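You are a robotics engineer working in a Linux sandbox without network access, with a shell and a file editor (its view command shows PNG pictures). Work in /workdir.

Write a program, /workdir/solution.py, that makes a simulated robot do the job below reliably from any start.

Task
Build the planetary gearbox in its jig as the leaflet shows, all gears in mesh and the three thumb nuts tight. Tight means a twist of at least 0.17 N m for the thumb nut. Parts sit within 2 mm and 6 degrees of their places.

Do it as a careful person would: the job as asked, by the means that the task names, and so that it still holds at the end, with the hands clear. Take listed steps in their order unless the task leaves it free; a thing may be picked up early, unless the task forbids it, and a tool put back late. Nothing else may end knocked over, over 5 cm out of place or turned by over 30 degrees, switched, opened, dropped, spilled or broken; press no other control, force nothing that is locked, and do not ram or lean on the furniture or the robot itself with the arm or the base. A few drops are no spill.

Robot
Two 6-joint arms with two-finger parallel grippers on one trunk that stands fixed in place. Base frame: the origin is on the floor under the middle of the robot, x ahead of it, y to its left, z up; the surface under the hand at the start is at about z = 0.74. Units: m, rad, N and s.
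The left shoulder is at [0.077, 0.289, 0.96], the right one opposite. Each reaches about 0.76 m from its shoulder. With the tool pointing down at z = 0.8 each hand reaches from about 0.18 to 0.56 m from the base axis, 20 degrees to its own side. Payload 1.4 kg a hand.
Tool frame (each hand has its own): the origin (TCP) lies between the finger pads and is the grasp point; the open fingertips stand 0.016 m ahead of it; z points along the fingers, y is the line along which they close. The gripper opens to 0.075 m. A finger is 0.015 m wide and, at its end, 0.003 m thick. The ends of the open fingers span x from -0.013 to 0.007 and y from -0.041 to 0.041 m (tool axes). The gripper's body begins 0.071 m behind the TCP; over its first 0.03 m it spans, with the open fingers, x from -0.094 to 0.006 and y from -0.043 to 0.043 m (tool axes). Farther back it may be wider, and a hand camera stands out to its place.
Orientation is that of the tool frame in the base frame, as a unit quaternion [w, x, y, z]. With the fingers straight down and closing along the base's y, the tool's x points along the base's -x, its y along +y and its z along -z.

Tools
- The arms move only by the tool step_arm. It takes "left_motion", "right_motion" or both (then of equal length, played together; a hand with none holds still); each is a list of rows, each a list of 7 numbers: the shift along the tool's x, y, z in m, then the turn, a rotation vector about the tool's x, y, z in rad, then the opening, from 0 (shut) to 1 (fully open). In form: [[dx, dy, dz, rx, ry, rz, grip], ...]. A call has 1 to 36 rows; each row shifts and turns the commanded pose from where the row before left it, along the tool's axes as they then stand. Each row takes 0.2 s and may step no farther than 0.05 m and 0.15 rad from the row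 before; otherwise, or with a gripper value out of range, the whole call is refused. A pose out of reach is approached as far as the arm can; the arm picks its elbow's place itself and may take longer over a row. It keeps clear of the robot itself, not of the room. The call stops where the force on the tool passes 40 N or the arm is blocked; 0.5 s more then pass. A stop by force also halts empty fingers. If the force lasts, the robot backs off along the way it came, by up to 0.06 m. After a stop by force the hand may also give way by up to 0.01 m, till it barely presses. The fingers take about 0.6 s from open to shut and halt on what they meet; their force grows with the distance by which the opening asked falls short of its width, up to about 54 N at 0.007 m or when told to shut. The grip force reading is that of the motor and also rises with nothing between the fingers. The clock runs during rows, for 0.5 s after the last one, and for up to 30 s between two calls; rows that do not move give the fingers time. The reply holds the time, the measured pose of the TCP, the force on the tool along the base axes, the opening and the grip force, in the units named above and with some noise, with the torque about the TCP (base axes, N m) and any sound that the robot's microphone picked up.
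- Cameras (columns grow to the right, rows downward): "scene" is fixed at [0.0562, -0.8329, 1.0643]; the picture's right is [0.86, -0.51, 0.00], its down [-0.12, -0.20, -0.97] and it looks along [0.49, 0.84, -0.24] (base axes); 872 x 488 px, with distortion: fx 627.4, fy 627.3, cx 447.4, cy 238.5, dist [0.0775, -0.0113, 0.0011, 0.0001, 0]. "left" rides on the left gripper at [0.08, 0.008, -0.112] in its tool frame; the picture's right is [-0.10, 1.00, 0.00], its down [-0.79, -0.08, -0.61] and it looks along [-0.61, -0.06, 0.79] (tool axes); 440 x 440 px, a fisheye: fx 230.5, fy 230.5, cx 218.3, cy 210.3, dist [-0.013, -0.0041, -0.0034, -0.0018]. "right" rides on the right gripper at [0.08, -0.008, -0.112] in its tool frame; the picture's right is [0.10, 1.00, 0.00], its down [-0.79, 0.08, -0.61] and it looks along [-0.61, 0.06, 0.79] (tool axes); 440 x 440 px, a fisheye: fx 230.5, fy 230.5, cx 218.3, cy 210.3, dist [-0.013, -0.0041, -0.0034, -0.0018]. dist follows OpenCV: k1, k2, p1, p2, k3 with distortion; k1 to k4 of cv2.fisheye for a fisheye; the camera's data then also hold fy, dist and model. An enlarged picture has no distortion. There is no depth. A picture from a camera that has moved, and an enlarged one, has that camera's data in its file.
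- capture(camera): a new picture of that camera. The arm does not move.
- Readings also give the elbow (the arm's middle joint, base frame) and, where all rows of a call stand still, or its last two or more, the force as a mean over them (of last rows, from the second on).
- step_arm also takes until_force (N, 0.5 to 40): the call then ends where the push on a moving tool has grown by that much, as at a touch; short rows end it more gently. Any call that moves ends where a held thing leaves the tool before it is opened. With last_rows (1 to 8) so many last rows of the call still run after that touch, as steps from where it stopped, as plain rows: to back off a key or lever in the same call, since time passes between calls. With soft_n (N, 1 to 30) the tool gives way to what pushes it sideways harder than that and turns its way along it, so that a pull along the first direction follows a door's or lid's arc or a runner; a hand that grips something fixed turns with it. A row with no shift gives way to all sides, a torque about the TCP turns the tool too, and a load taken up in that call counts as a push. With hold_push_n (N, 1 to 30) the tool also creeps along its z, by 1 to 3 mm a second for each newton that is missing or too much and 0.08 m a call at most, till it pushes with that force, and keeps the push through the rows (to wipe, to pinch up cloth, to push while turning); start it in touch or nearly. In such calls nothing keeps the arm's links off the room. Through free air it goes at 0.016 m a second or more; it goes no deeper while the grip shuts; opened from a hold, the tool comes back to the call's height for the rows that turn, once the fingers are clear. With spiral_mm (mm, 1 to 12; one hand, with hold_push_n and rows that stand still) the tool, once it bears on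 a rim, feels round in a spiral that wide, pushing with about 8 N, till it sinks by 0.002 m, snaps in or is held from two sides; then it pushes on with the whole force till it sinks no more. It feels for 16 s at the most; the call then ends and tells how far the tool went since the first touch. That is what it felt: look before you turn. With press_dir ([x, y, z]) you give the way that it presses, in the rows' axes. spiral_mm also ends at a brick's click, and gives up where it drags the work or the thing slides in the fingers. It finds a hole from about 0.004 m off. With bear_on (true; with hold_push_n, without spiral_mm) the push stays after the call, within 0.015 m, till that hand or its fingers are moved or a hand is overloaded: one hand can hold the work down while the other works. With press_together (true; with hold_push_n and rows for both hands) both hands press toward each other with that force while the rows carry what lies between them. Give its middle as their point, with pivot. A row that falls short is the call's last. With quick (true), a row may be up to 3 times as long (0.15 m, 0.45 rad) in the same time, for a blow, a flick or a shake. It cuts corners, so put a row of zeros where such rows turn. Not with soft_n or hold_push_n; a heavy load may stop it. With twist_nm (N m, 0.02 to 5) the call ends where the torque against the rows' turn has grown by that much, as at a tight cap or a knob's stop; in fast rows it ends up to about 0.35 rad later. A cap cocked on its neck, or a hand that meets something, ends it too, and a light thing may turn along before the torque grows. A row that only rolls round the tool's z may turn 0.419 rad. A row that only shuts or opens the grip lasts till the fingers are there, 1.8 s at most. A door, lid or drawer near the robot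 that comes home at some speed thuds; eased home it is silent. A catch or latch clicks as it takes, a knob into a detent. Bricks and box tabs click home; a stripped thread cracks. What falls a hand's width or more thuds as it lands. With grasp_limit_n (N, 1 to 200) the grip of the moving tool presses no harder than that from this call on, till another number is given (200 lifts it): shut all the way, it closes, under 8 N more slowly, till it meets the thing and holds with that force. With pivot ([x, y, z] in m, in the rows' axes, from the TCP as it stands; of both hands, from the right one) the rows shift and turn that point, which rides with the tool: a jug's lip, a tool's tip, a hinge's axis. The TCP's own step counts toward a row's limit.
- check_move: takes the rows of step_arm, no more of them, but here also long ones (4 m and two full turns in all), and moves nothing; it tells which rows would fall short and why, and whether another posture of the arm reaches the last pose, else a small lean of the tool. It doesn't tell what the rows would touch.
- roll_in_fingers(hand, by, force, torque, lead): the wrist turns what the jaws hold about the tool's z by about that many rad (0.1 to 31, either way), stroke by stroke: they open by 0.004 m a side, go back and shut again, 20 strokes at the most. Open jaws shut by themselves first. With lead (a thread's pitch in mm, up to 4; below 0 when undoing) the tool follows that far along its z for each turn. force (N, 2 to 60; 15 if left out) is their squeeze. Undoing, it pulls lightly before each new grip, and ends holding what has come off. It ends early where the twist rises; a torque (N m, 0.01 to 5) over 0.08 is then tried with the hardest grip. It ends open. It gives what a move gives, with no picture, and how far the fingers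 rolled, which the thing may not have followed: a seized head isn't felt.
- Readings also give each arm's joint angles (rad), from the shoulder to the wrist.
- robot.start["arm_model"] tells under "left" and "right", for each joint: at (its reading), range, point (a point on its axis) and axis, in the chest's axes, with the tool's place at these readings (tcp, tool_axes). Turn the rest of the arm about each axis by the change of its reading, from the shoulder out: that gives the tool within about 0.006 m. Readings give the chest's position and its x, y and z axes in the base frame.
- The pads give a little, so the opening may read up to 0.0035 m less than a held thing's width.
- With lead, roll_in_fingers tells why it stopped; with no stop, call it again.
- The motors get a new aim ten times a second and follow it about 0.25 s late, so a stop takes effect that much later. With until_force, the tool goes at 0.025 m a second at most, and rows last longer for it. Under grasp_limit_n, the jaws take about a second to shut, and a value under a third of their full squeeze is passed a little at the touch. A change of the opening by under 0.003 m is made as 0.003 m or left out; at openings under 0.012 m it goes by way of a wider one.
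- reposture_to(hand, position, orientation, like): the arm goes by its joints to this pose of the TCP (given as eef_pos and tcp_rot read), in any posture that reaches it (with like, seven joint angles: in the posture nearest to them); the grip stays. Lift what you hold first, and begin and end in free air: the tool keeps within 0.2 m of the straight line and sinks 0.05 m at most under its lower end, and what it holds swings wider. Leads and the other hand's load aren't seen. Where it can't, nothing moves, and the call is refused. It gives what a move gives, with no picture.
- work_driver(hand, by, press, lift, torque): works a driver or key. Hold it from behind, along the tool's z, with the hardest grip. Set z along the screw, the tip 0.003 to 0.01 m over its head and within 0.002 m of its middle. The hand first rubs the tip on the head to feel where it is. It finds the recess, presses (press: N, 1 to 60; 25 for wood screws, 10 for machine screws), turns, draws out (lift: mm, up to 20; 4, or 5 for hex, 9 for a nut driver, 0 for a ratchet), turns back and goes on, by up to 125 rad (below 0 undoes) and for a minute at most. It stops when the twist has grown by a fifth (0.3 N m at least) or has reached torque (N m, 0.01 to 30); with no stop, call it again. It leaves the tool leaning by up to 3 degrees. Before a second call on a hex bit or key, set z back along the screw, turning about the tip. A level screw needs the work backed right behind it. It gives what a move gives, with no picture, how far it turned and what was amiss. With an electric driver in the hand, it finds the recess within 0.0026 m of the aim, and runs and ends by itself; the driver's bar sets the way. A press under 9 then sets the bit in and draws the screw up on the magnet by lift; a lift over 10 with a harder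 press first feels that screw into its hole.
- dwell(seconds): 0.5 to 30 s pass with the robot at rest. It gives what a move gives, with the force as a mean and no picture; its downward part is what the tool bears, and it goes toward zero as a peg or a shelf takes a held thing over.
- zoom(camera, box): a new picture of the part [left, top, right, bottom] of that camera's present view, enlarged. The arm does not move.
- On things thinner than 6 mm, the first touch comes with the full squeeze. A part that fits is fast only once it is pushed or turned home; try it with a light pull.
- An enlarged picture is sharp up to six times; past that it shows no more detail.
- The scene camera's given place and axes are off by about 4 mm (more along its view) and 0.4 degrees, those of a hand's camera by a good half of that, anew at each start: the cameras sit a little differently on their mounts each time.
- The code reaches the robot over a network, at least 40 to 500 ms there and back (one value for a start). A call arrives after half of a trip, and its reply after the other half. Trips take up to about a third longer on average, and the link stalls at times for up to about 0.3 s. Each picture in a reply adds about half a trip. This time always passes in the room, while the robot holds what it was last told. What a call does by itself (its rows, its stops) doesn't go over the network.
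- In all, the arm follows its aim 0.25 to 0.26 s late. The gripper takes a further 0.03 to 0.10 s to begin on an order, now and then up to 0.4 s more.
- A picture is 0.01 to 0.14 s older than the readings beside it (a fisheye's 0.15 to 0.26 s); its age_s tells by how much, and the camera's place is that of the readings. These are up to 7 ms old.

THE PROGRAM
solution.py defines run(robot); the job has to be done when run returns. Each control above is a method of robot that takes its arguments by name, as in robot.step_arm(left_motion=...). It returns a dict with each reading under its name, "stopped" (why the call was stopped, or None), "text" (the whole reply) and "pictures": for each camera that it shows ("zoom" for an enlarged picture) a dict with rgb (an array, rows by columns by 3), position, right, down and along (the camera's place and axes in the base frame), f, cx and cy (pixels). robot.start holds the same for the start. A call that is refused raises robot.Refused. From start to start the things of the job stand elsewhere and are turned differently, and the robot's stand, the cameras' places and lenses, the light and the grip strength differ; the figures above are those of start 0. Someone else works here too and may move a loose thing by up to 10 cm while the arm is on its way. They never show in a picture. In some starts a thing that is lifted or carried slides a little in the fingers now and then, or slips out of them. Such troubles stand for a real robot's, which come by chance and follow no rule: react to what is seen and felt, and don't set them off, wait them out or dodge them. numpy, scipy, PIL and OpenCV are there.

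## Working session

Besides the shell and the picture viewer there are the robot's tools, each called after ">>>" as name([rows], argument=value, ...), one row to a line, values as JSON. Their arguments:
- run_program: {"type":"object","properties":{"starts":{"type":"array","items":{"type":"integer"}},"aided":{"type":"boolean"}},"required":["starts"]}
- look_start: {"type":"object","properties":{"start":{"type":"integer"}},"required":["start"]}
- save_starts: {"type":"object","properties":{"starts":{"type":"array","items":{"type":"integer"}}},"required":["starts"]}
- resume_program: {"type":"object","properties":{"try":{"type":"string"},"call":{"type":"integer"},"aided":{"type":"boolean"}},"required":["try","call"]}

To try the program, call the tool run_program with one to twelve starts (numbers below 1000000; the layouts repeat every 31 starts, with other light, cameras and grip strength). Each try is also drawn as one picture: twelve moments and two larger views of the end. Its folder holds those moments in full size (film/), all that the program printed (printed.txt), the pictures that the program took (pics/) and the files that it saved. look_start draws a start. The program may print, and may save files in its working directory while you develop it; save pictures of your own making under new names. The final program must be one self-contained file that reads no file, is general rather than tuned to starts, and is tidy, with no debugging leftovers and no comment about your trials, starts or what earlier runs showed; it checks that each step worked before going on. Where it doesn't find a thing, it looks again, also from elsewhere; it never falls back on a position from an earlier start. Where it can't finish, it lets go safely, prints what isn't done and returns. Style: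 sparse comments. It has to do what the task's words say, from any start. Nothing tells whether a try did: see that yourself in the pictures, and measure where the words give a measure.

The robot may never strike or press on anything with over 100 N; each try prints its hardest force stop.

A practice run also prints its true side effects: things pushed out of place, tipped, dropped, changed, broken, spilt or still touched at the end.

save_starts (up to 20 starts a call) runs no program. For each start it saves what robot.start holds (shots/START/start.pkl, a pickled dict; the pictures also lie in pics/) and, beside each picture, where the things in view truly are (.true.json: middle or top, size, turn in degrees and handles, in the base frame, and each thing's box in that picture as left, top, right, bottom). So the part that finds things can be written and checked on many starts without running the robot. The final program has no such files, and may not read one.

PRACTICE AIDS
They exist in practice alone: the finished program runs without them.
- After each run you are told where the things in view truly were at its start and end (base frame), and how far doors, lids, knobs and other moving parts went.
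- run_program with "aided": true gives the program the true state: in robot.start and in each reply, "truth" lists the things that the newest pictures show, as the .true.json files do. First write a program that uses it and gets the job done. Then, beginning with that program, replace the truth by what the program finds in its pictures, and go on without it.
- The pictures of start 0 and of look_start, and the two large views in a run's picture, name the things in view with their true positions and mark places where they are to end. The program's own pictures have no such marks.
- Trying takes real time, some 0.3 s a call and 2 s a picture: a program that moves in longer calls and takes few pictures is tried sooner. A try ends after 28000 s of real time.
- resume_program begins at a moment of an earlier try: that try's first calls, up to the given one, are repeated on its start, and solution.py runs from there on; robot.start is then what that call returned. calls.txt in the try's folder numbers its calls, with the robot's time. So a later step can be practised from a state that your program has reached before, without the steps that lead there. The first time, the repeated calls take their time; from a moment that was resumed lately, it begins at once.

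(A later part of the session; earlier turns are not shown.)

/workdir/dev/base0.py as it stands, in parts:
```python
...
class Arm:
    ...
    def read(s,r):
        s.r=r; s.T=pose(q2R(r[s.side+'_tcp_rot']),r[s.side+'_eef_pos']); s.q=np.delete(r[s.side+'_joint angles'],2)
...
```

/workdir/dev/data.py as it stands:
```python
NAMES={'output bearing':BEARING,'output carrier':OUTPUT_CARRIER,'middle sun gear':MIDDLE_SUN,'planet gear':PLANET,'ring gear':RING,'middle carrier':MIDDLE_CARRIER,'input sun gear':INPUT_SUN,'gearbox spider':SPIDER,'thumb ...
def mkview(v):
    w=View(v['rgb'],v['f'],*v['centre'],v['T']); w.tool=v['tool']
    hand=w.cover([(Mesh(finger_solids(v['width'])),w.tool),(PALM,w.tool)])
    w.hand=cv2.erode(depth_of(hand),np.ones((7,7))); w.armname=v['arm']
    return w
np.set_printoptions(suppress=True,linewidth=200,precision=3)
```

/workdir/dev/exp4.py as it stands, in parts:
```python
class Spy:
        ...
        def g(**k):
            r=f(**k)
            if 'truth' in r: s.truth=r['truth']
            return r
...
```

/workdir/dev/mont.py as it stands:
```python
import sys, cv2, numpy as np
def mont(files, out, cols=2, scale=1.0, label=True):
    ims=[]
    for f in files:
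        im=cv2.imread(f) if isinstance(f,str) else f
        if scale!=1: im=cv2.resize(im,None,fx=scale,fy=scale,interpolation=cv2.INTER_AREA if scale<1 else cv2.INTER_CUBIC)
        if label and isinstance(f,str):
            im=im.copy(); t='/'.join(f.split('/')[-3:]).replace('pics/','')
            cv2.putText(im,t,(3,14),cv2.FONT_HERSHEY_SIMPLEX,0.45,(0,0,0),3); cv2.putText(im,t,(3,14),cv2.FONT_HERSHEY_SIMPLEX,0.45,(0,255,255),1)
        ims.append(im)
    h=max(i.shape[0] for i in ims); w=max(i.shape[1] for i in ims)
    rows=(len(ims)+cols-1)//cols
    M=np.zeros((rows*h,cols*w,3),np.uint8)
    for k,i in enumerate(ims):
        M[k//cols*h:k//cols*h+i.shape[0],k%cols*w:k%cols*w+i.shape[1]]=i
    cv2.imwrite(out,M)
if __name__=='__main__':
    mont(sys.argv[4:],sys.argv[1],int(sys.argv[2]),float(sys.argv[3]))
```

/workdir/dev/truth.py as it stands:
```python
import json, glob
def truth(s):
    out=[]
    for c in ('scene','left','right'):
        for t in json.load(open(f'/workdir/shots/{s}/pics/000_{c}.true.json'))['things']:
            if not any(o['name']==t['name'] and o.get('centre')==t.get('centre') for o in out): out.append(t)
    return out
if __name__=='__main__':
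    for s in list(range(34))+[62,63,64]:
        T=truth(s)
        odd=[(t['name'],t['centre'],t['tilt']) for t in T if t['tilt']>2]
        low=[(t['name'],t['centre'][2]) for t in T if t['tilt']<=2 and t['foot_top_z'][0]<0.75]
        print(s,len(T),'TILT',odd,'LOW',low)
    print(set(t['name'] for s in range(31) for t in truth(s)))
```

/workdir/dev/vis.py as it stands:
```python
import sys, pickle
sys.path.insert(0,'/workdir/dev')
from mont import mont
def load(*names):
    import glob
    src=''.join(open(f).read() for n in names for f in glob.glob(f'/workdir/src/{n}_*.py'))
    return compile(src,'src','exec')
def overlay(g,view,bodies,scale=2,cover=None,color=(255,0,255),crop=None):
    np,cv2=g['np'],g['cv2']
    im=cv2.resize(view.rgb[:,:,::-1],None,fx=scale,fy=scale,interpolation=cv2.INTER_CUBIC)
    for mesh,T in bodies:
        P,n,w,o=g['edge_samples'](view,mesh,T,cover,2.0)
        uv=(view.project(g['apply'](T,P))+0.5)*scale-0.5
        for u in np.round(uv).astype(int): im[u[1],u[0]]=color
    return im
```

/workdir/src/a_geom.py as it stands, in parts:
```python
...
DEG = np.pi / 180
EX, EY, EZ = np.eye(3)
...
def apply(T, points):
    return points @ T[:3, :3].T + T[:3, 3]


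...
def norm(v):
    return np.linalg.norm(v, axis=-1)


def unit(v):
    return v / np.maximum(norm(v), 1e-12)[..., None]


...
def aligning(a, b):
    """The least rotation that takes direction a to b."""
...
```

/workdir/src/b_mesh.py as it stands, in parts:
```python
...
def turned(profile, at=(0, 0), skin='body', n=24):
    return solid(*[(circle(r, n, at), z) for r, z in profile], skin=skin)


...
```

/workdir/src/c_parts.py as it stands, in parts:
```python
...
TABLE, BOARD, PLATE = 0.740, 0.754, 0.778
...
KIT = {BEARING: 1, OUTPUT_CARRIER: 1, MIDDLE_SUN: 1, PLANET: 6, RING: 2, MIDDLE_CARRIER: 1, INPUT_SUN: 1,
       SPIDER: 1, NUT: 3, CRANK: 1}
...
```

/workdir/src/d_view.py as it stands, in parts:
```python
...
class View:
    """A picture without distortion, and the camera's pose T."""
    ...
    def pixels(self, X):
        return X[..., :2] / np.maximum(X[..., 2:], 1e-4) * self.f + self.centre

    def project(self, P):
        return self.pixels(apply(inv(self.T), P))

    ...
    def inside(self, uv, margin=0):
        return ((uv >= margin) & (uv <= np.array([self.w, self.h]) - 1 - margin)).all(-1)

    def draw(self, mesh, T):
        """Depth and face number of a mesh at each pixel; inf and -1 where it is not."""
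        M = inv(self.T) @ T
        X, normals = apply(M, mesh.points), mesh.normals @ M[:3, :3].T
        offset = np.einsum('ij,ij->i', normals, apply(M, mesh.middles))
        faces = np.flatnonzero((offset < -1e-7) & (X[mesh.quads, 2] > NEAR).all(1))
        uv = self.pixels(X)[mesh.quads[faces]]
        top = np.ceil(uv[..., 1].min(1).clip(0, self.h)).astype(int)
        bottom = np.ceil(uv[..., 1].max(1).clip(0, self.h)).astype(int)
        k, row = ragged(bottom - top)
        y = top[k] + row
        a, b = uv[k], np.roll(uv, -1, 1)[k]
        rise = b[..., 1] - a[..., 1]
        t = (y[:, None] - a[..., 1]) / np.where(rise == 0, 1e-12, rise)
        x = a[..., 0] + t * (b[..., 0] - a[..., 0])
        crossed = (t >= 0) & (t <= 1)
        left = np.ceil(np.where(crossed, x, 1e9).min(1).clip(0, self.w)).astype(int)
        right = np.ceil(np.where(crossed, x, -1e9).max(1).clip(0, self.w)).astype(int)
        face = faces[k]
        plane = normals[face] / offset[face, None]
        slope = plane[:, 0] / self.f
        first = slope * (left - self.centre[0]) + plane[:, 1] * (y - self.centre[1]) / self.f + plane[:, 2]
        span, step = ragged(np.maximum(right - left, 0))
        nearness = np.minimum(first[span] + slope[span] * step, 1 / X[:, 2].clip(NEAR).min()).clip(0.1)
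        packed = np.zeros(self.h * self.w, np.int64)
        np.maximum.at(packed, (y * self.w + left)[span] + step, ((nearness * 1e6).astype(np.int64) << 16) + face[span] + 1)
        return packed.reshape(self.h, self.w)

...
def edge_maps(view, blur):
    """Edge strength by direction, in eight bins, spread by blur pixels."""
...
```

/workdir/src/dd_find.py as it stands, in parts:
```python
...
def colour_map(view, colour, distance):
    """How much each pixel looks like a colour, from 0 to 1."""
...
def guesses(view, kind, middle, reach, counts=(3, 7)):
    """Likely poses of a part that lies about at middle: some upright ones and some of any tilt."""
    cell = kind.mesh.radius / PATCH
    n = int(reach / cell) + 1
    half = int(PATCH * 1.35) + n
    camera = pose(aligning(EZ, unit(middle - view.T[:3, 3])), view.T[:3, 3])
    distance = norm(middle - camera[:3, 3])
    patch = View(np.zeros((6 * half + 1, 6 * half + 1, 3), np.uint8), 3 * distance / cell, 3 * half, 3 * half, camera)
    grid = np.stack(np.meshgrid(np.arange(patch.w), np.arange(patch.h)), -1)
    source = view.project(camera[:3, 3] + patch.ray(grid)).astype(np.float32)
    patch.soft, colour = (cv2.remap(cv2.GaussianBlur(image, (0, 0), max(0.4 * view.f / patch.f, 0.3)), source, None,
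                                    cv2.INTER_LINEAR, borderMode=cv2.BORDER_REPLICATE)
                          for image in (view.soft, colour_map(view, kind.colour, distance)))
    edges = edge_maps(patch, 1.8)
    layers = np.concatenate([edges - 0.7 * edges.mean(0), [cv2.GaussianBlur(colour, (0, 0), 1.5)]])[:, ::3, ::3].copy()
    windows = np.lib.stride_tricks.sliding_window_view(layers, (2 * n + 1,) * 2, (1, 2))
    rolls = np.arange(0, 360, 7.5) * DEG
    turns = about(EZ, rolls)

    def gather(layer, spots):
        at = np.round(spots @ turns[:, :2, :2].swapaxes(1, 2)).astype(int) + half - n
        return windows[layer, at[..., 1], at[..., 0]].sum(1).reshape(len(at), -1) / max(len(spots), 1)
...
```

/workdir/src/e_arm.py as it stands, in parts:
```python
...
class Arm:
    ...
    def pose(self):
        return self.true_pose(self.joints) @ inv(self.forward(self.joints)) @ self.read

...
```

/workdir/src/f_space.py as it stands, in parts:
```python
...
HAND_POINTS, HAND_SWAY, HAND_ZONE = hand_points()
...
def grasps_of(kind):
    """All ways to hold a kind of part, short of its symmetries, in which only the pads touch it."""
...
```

View /workdir/dev/a.png

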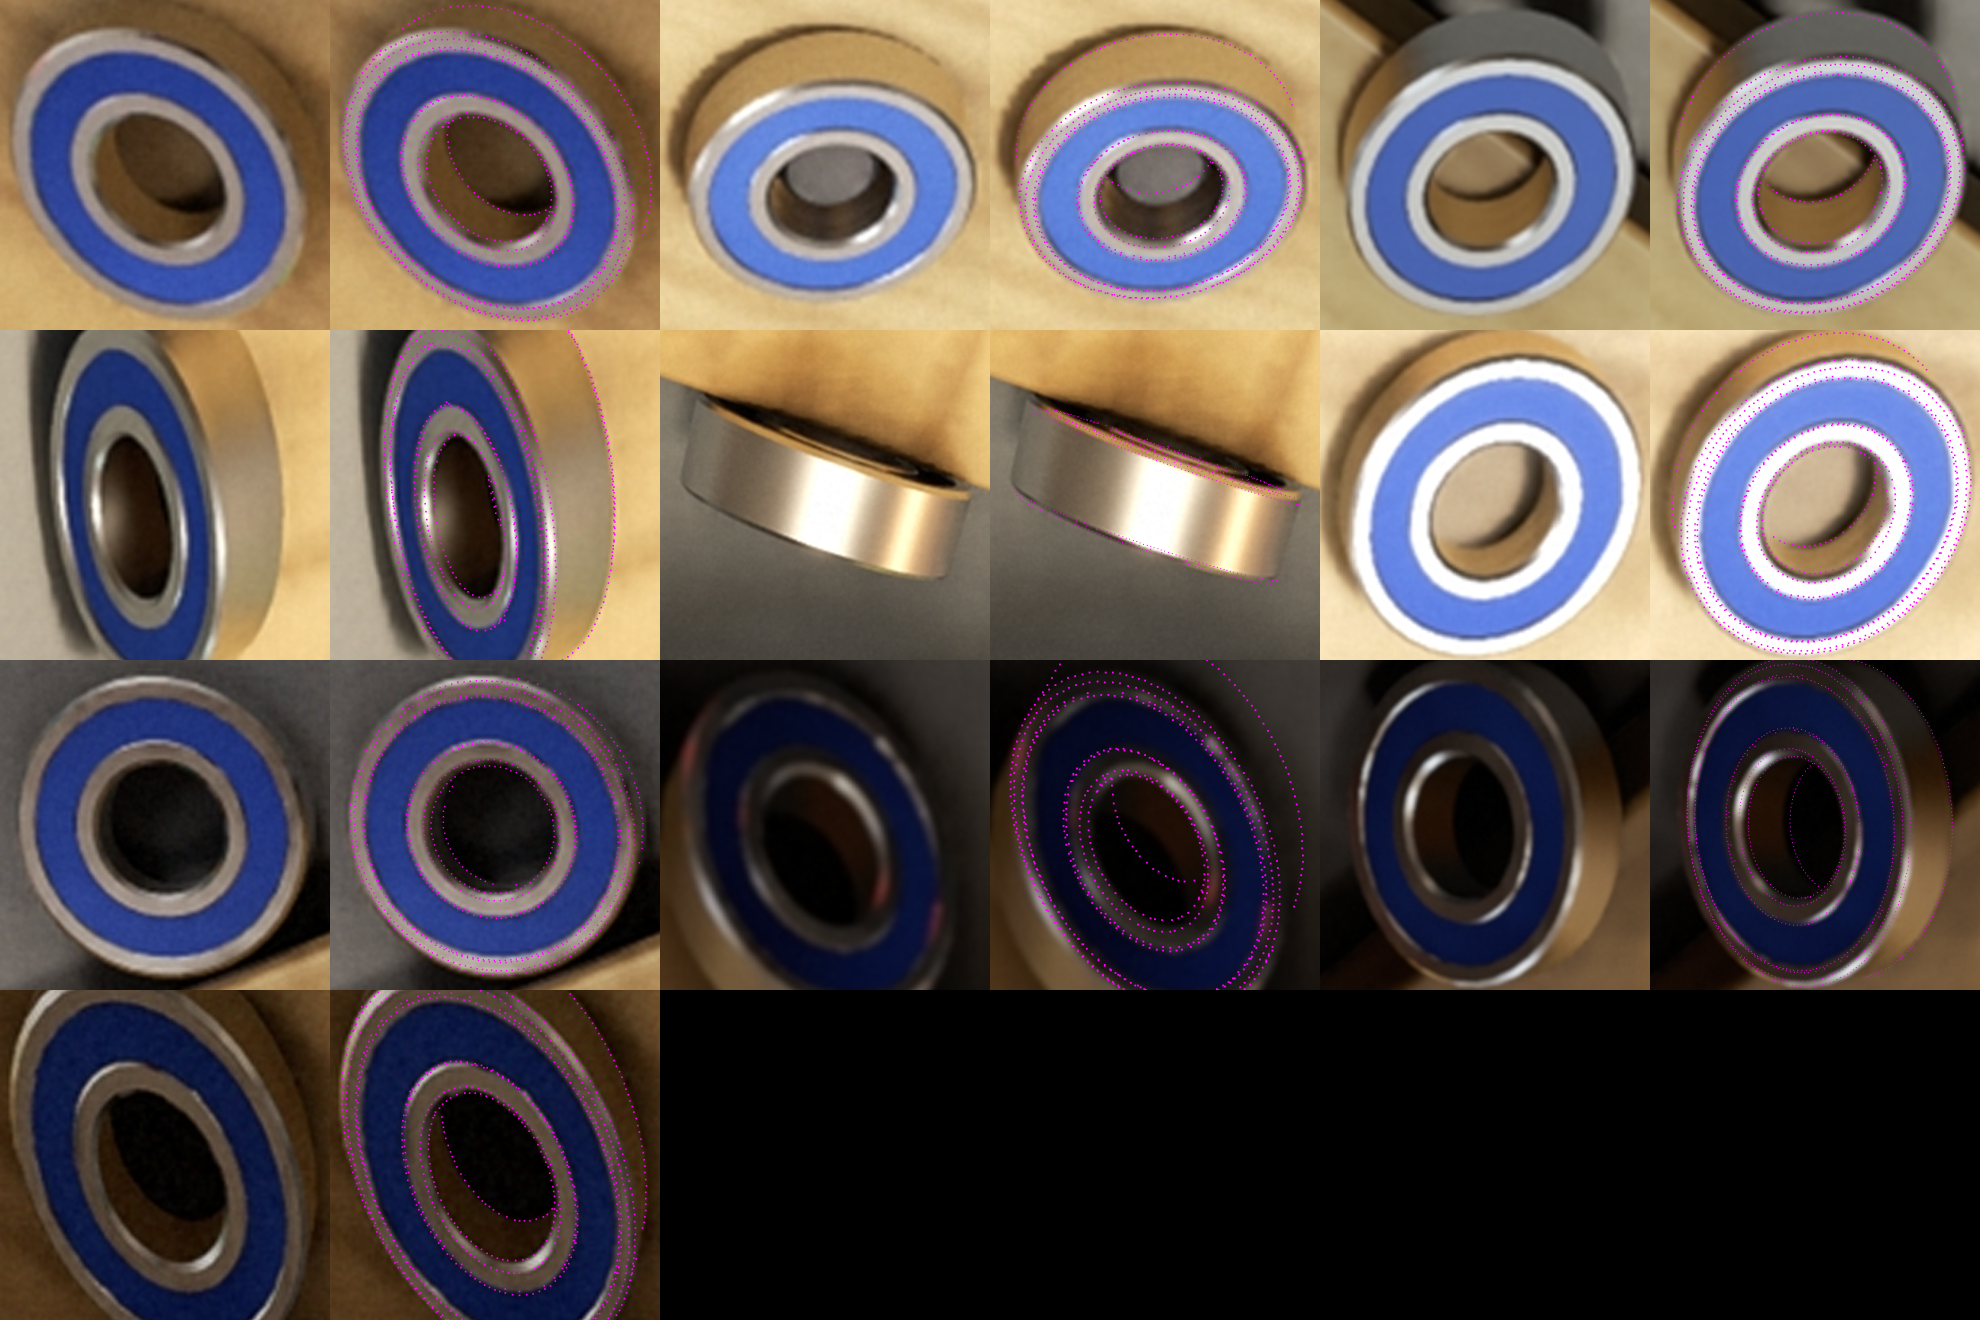

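```bash
cd /workdir && cat > dev/t25.py <<'E'
from vis import *
exec(load('a','b','c','d','dd')); exec(open('dev/data.py').read())
from truth import truth
ims=[]
for s in sys.argv[1:]:
    D=pickle.load(open(f'runs/010_start{s}/log.pkl','rb'))
    sc=0.0014
    u,v=np.meshgrid(np.arange(0.3,-0.36,-sc),np.arange(0.66,-0.66,-sc),indexing='ij')
    P=apply(D['jig'],np.stack([u,v,0*u+BOARD-PLATE],-1))
    out=np.zeros(u.shape+(3,),np.uint8); best=np.full(u.shape,9.0)
    for t,V in enumerate(D['views']):
        w=mkview(V); uv=w.project(P).astype(np.float32); ok=w.inside(uv)
        d=np.where(ok,norm(uv-220)/220,9)
        im=cv2.remap(w.rgb,uv,None,cv2.INTER_LINEAR); m=d<best; out[m]=im[m]; best[m]=d[m]
    out=out[:,:,::-1].copy()
    for a in np.arange(-0.3,0.31,0.1): out[min(int((0.3-a)/sc),out.shape[0]-1),::6]=(255,0,0)
    for a in np.arange(-0.6,0.61,0.1): out[::6,int((0.66-a)/sc)]=(255,0,0)
    ims.append(out)
mont(ims,'dev/a.png',2,1)
R=[]
for s in range(31):
    T=truth(s); mc=[t['centre'] for t in T if t['name']=='middle carrier'][0]
    R+=[np.array(t['centre'][:2])-[mc[0]+0.01,mc[1]+0.1975] for t in T]
R=np.array(R); print(np.percentile(R,[0,1,5,95,99,100],axis=0).T)
E
python dev/t25.py 2 3 8 9 21 28
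```

```text
[[-0.186 -0.172 -0.145  0.102  0.126  0.145]
 [-0.401 -0.377 -0.337  0.366  0.376  0.379]]
```

View /workdir/dev/a.png

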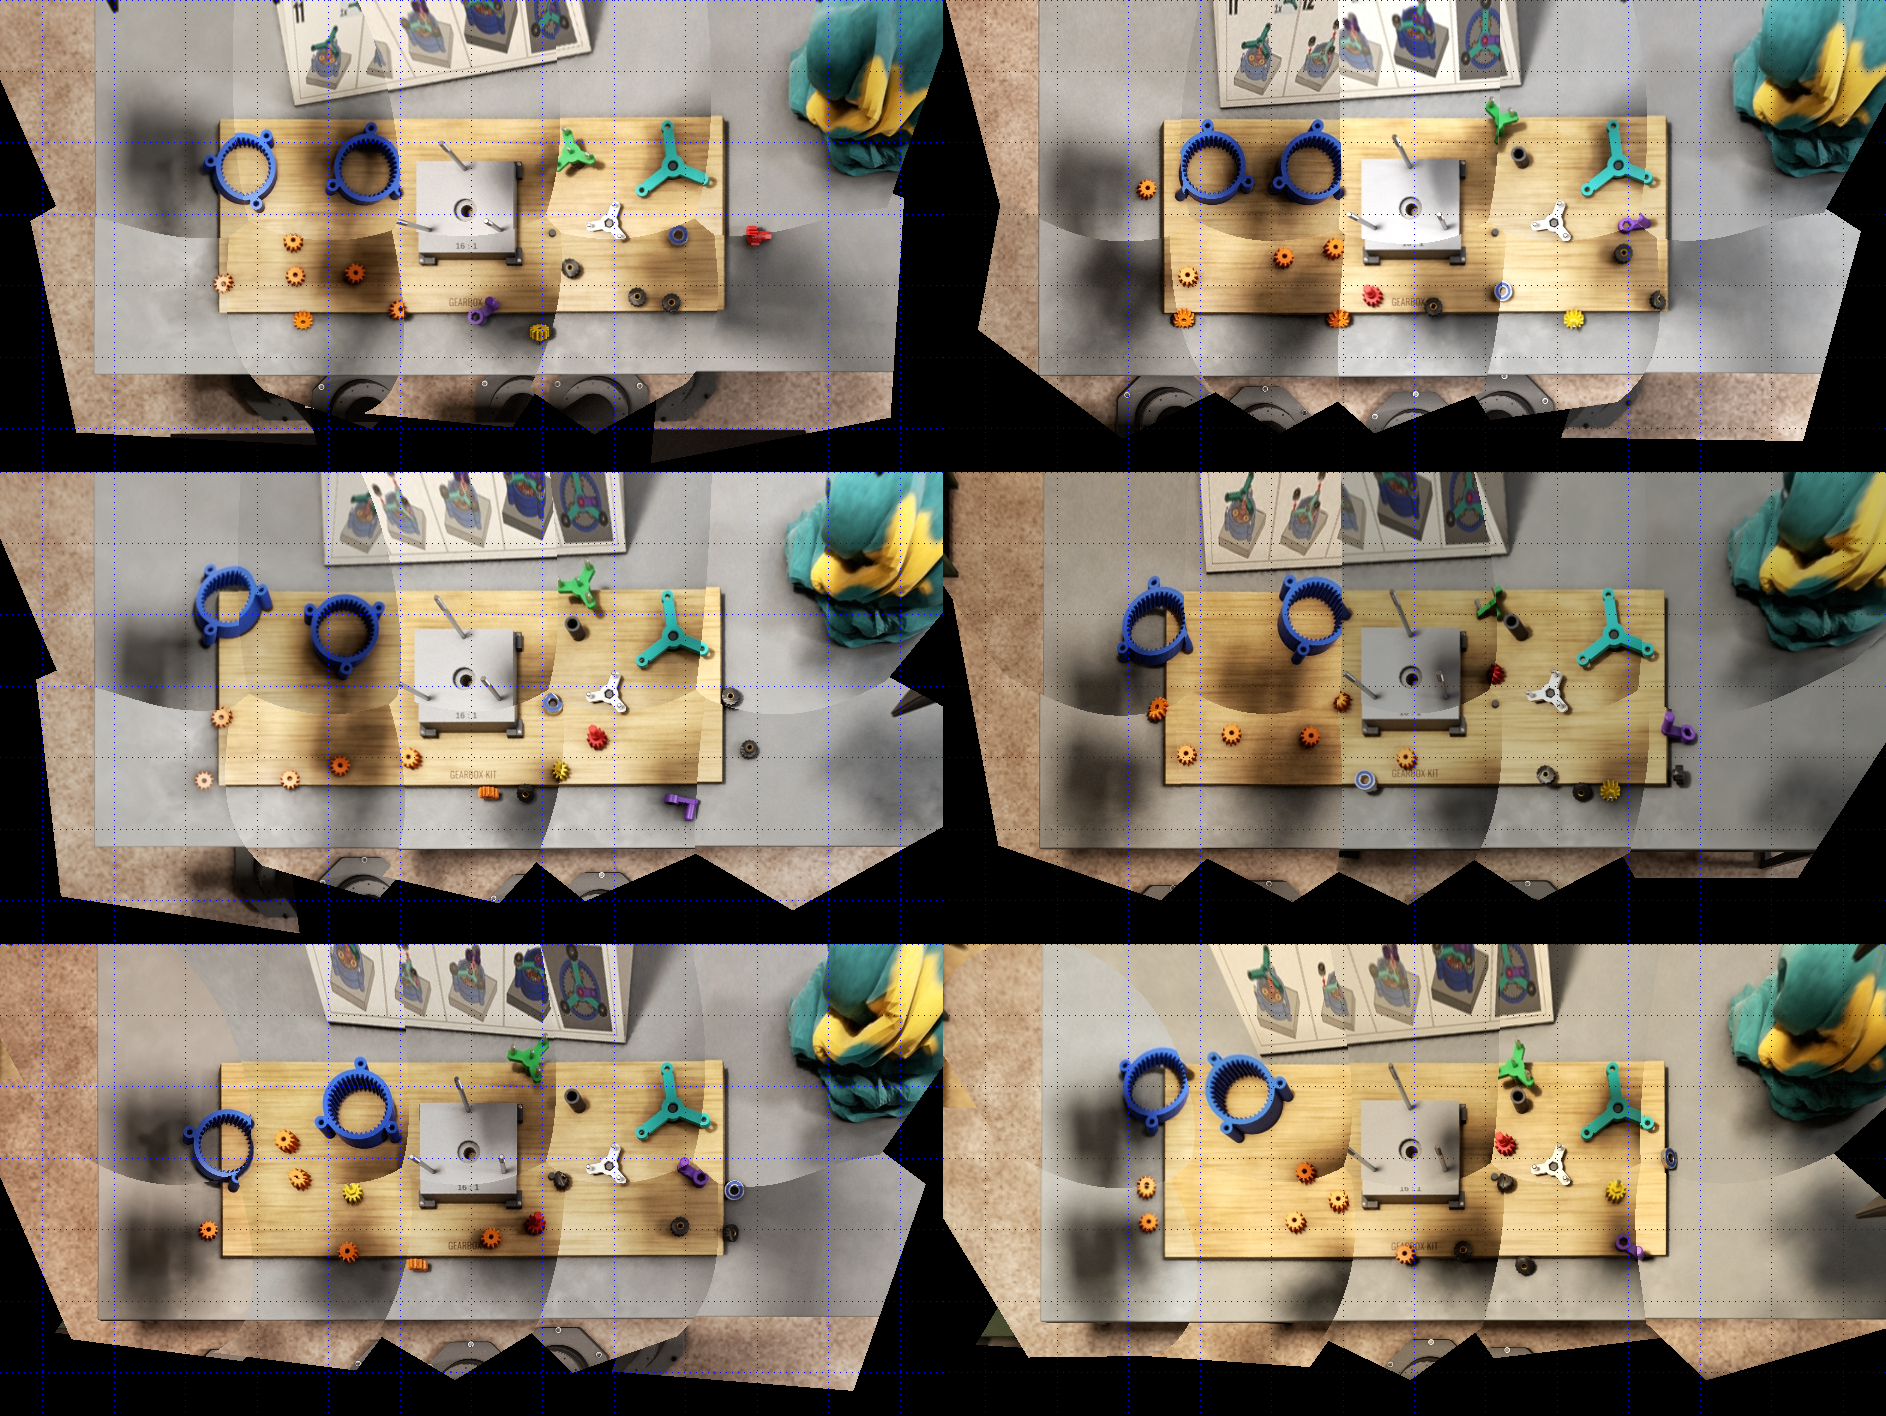

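```bash
cd /workdir && python - <<'E'
p='/workdir/src/d_view.py'; s=open(p).read()
s=s.replace("""    def draw(self, mesh, T):
        \"\"\"Depth""","""    def turned(self, R, middle, cell, half):
        \"\"\"This picture as a camera with the axes R would see it, about a point and at a given size of a pixel there.\"\"\"
        X = (middle - self.T[:3, 3]) @ R
        f, centre = X[2] / cell, half - X[:2] / cell
        rays = np.dstack(np.meshgrid(np.arange(2 * half + 1) - centre[0], np.arange(2 * half + 1) - centre[1], f))
        source = self.pixels(rays @ R.T @ self.T[:3, :3]).astype(np.float32)
        rgb = cv2.GaussianBlur(self.rgb, (0, 0), max(0.4 * self.f / f, 0.3))
        view = View(cv2.remap(rgb, source, None, cv2.INTER_LINEAR, borderMode=cv2.BORDER_REPLICATE), f, *centre, pose(R, self.T[:3, 3]))
        view.hand = cv2.remap(self.hand, source, None, cv2.INTER_NEAREST)
        return view

    def draw(self, mesh, T):
        \"\"\"Depth""")
s=s.replace('"""Depth and face number of a mesh at each pixel; inf and -1 where it is not."""','"""Nearness and face number of a mesh at each pixel, packed into one integer."""')
open(p,'w').write(s)
p='/workdir/src/dd_find.py'; s=open(p).read()
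a=s.index("    camera = pose(aligning(EZ"); b=s.index("    edges = edge_maps(patch")
s=s[:a]+"""    patch = view.turned(aligning(EZ, unit(middle - view.T[:3, 3])), middle, cell / 3, 3 * half)
    camera, colour = patch.T, colour_map(patch, kind.colour, norm(middle - view.T[:3, 3]))
"""+s[b:]
open(p,'w').write(s)
E
export OMP_NUM_THREADS=1; (python dev/t22.py 3 21 24 29 > dev/o2.txt &) ; sleep 5; python dev/t22.py 2 8 9 28 > dev/o1.txt; sleep 3; cat dev/o1.txt dev/o2.txt | grep -c . ;  cat dev/o1.txt dev/o2.txt | grep BAD; cat dev/o1.txt dev/o2.txt | grep -E "merit 0\.[0-6]"
cat > dev/t26.py <<'E'
from vis import *
import time
exec(load('a','b','c','d','dd','e','f'))
print(len(HAND_POINTS),np.bincount(HAND_ZONE))
for k in KIT:
    t=time.time(); G=grasps_of(k); print(k.name,len(G),'%.1f'%(time.time()-t),sorted(set(round(g.pitch/DEG) for g in G))[::4], np.round(k.mesh.middle*1e3,1),round(k.mesh.radius*1e3,1),len(k.cloud))
E
python dev/t26.py
```

```text
158
24 7 0 bearing 47 -> 23 edge 0.48 col 0.88 merit 0.70 next 0.70 n 431 0.1 0.2 [-4.1  0.2 -2.6] BAD
9 6 0 thumb nut 38 -> 40 edge 0.54 col 0.40 merit 0.64 next 0.52 n 185 0.3 0.2 [ 0.9 -0.5  2.8] 
9 6 1 thumb nut 38 -> 39 edge 0.57 col 0.46 merit 0.69 next 0.33 n 288 0.3 0.3 [ 1.8 -2.2  1.1] 
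28 0 1 bearing 55 -> 54 edge 0.52 col 0.00 merit 0.52 next 0.41 n 441 0.1 0.2 [-3.   1.3  1.7] 
28 10 0 ring 0 -> 4 edge 0.37 col 0.64 merit 0.59 next 0.40 n 982 0.2 0.4 [-0.4 10.5 -2.7] 
21 1 1 thumb nut 60 -> 60 edge 0.53 col 0.52 merit 0.66 next 0.40 n 239 0.3 0.3 [ 1.7 -0.6  2.3] 
24 0 0 thumb nut 0 -> 2 edge 0.53 col 0.32 merit 0.67 next 0.49 n 193 0.3 0.2 [-0.2 -0.5  5.1] 
24 5 0 input sun 112 -> 112 edge 0.45 col 0.90 merit 0.68 next 0.61 n 405 0.3 0.2 [6.2 0.4 5.2] 
24 7 1 bearing 47 -> 51 edge 0.41 col 0.94 merit 0.65 next 0.61 n 682 0.1 0.3 [-1.6  2.8 -0.3] 
24 8 0 planet 0 -> 1 edge 0.51 col 0.46 merit 0.69 next 0.39 n 385 0.2 0.2 [-1.5 -0.2  1.1] 
1249 [478 396 375]
bearing 60 0.0 [-140, -112, -84, -56, -28, 0, 28, 56, 84, 112, 140] [0. 0. 4.] 14.4 3316
output carrier 216 0.2 [-140, -112, -84, -56, -28, 0, 28, 56, 84, 112] [0.  0.  5.3] 31.1 5391
middle sun 158 0.1 [-140, -112, -84, -56, -28, 0, 28, 56, 84, 112, 140] [-0.  -0.   9.1] 19.0 4414
planet 79 0.0 [-140, -112, -84, -56, -28, 0, 28, 56, 84, 112, 140] [-0. -0.  6.] 14.4 3436
ring 514 0.8 [-21, 7, 35, 63] [-0.   0.   9.6] 60.8 29129
middle carrier 210 0.2 [-140, -105, -77, -49, -21, 7, 35, 63, 91, 119] [0.  0.  7.5] 31.6 4119
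input sun 221 0.1 [-140, -112, -84, -56, -28, 0, 28, 56, 84, 112, 140] [-0.   0.   8.6] 23.9 4912
spider 253 0.2 [-140, -112, -84, -56, -28, 0, 28, 56, 84, 112, 140] [-0.   0.   2.7] 60.1 8871
thumb nut 79 0.0 [-140, -112, -84, -56, -28, 0, 28, 56, 84, 112, 140] [-0.  -0.   7.4] 14.0 2696
crank 1399 0.9 [-140, -112, -84, -56, -28, 0, 28, 56, 84, 112, 140] [14.2  0.  10.7] 26.9 3890
```

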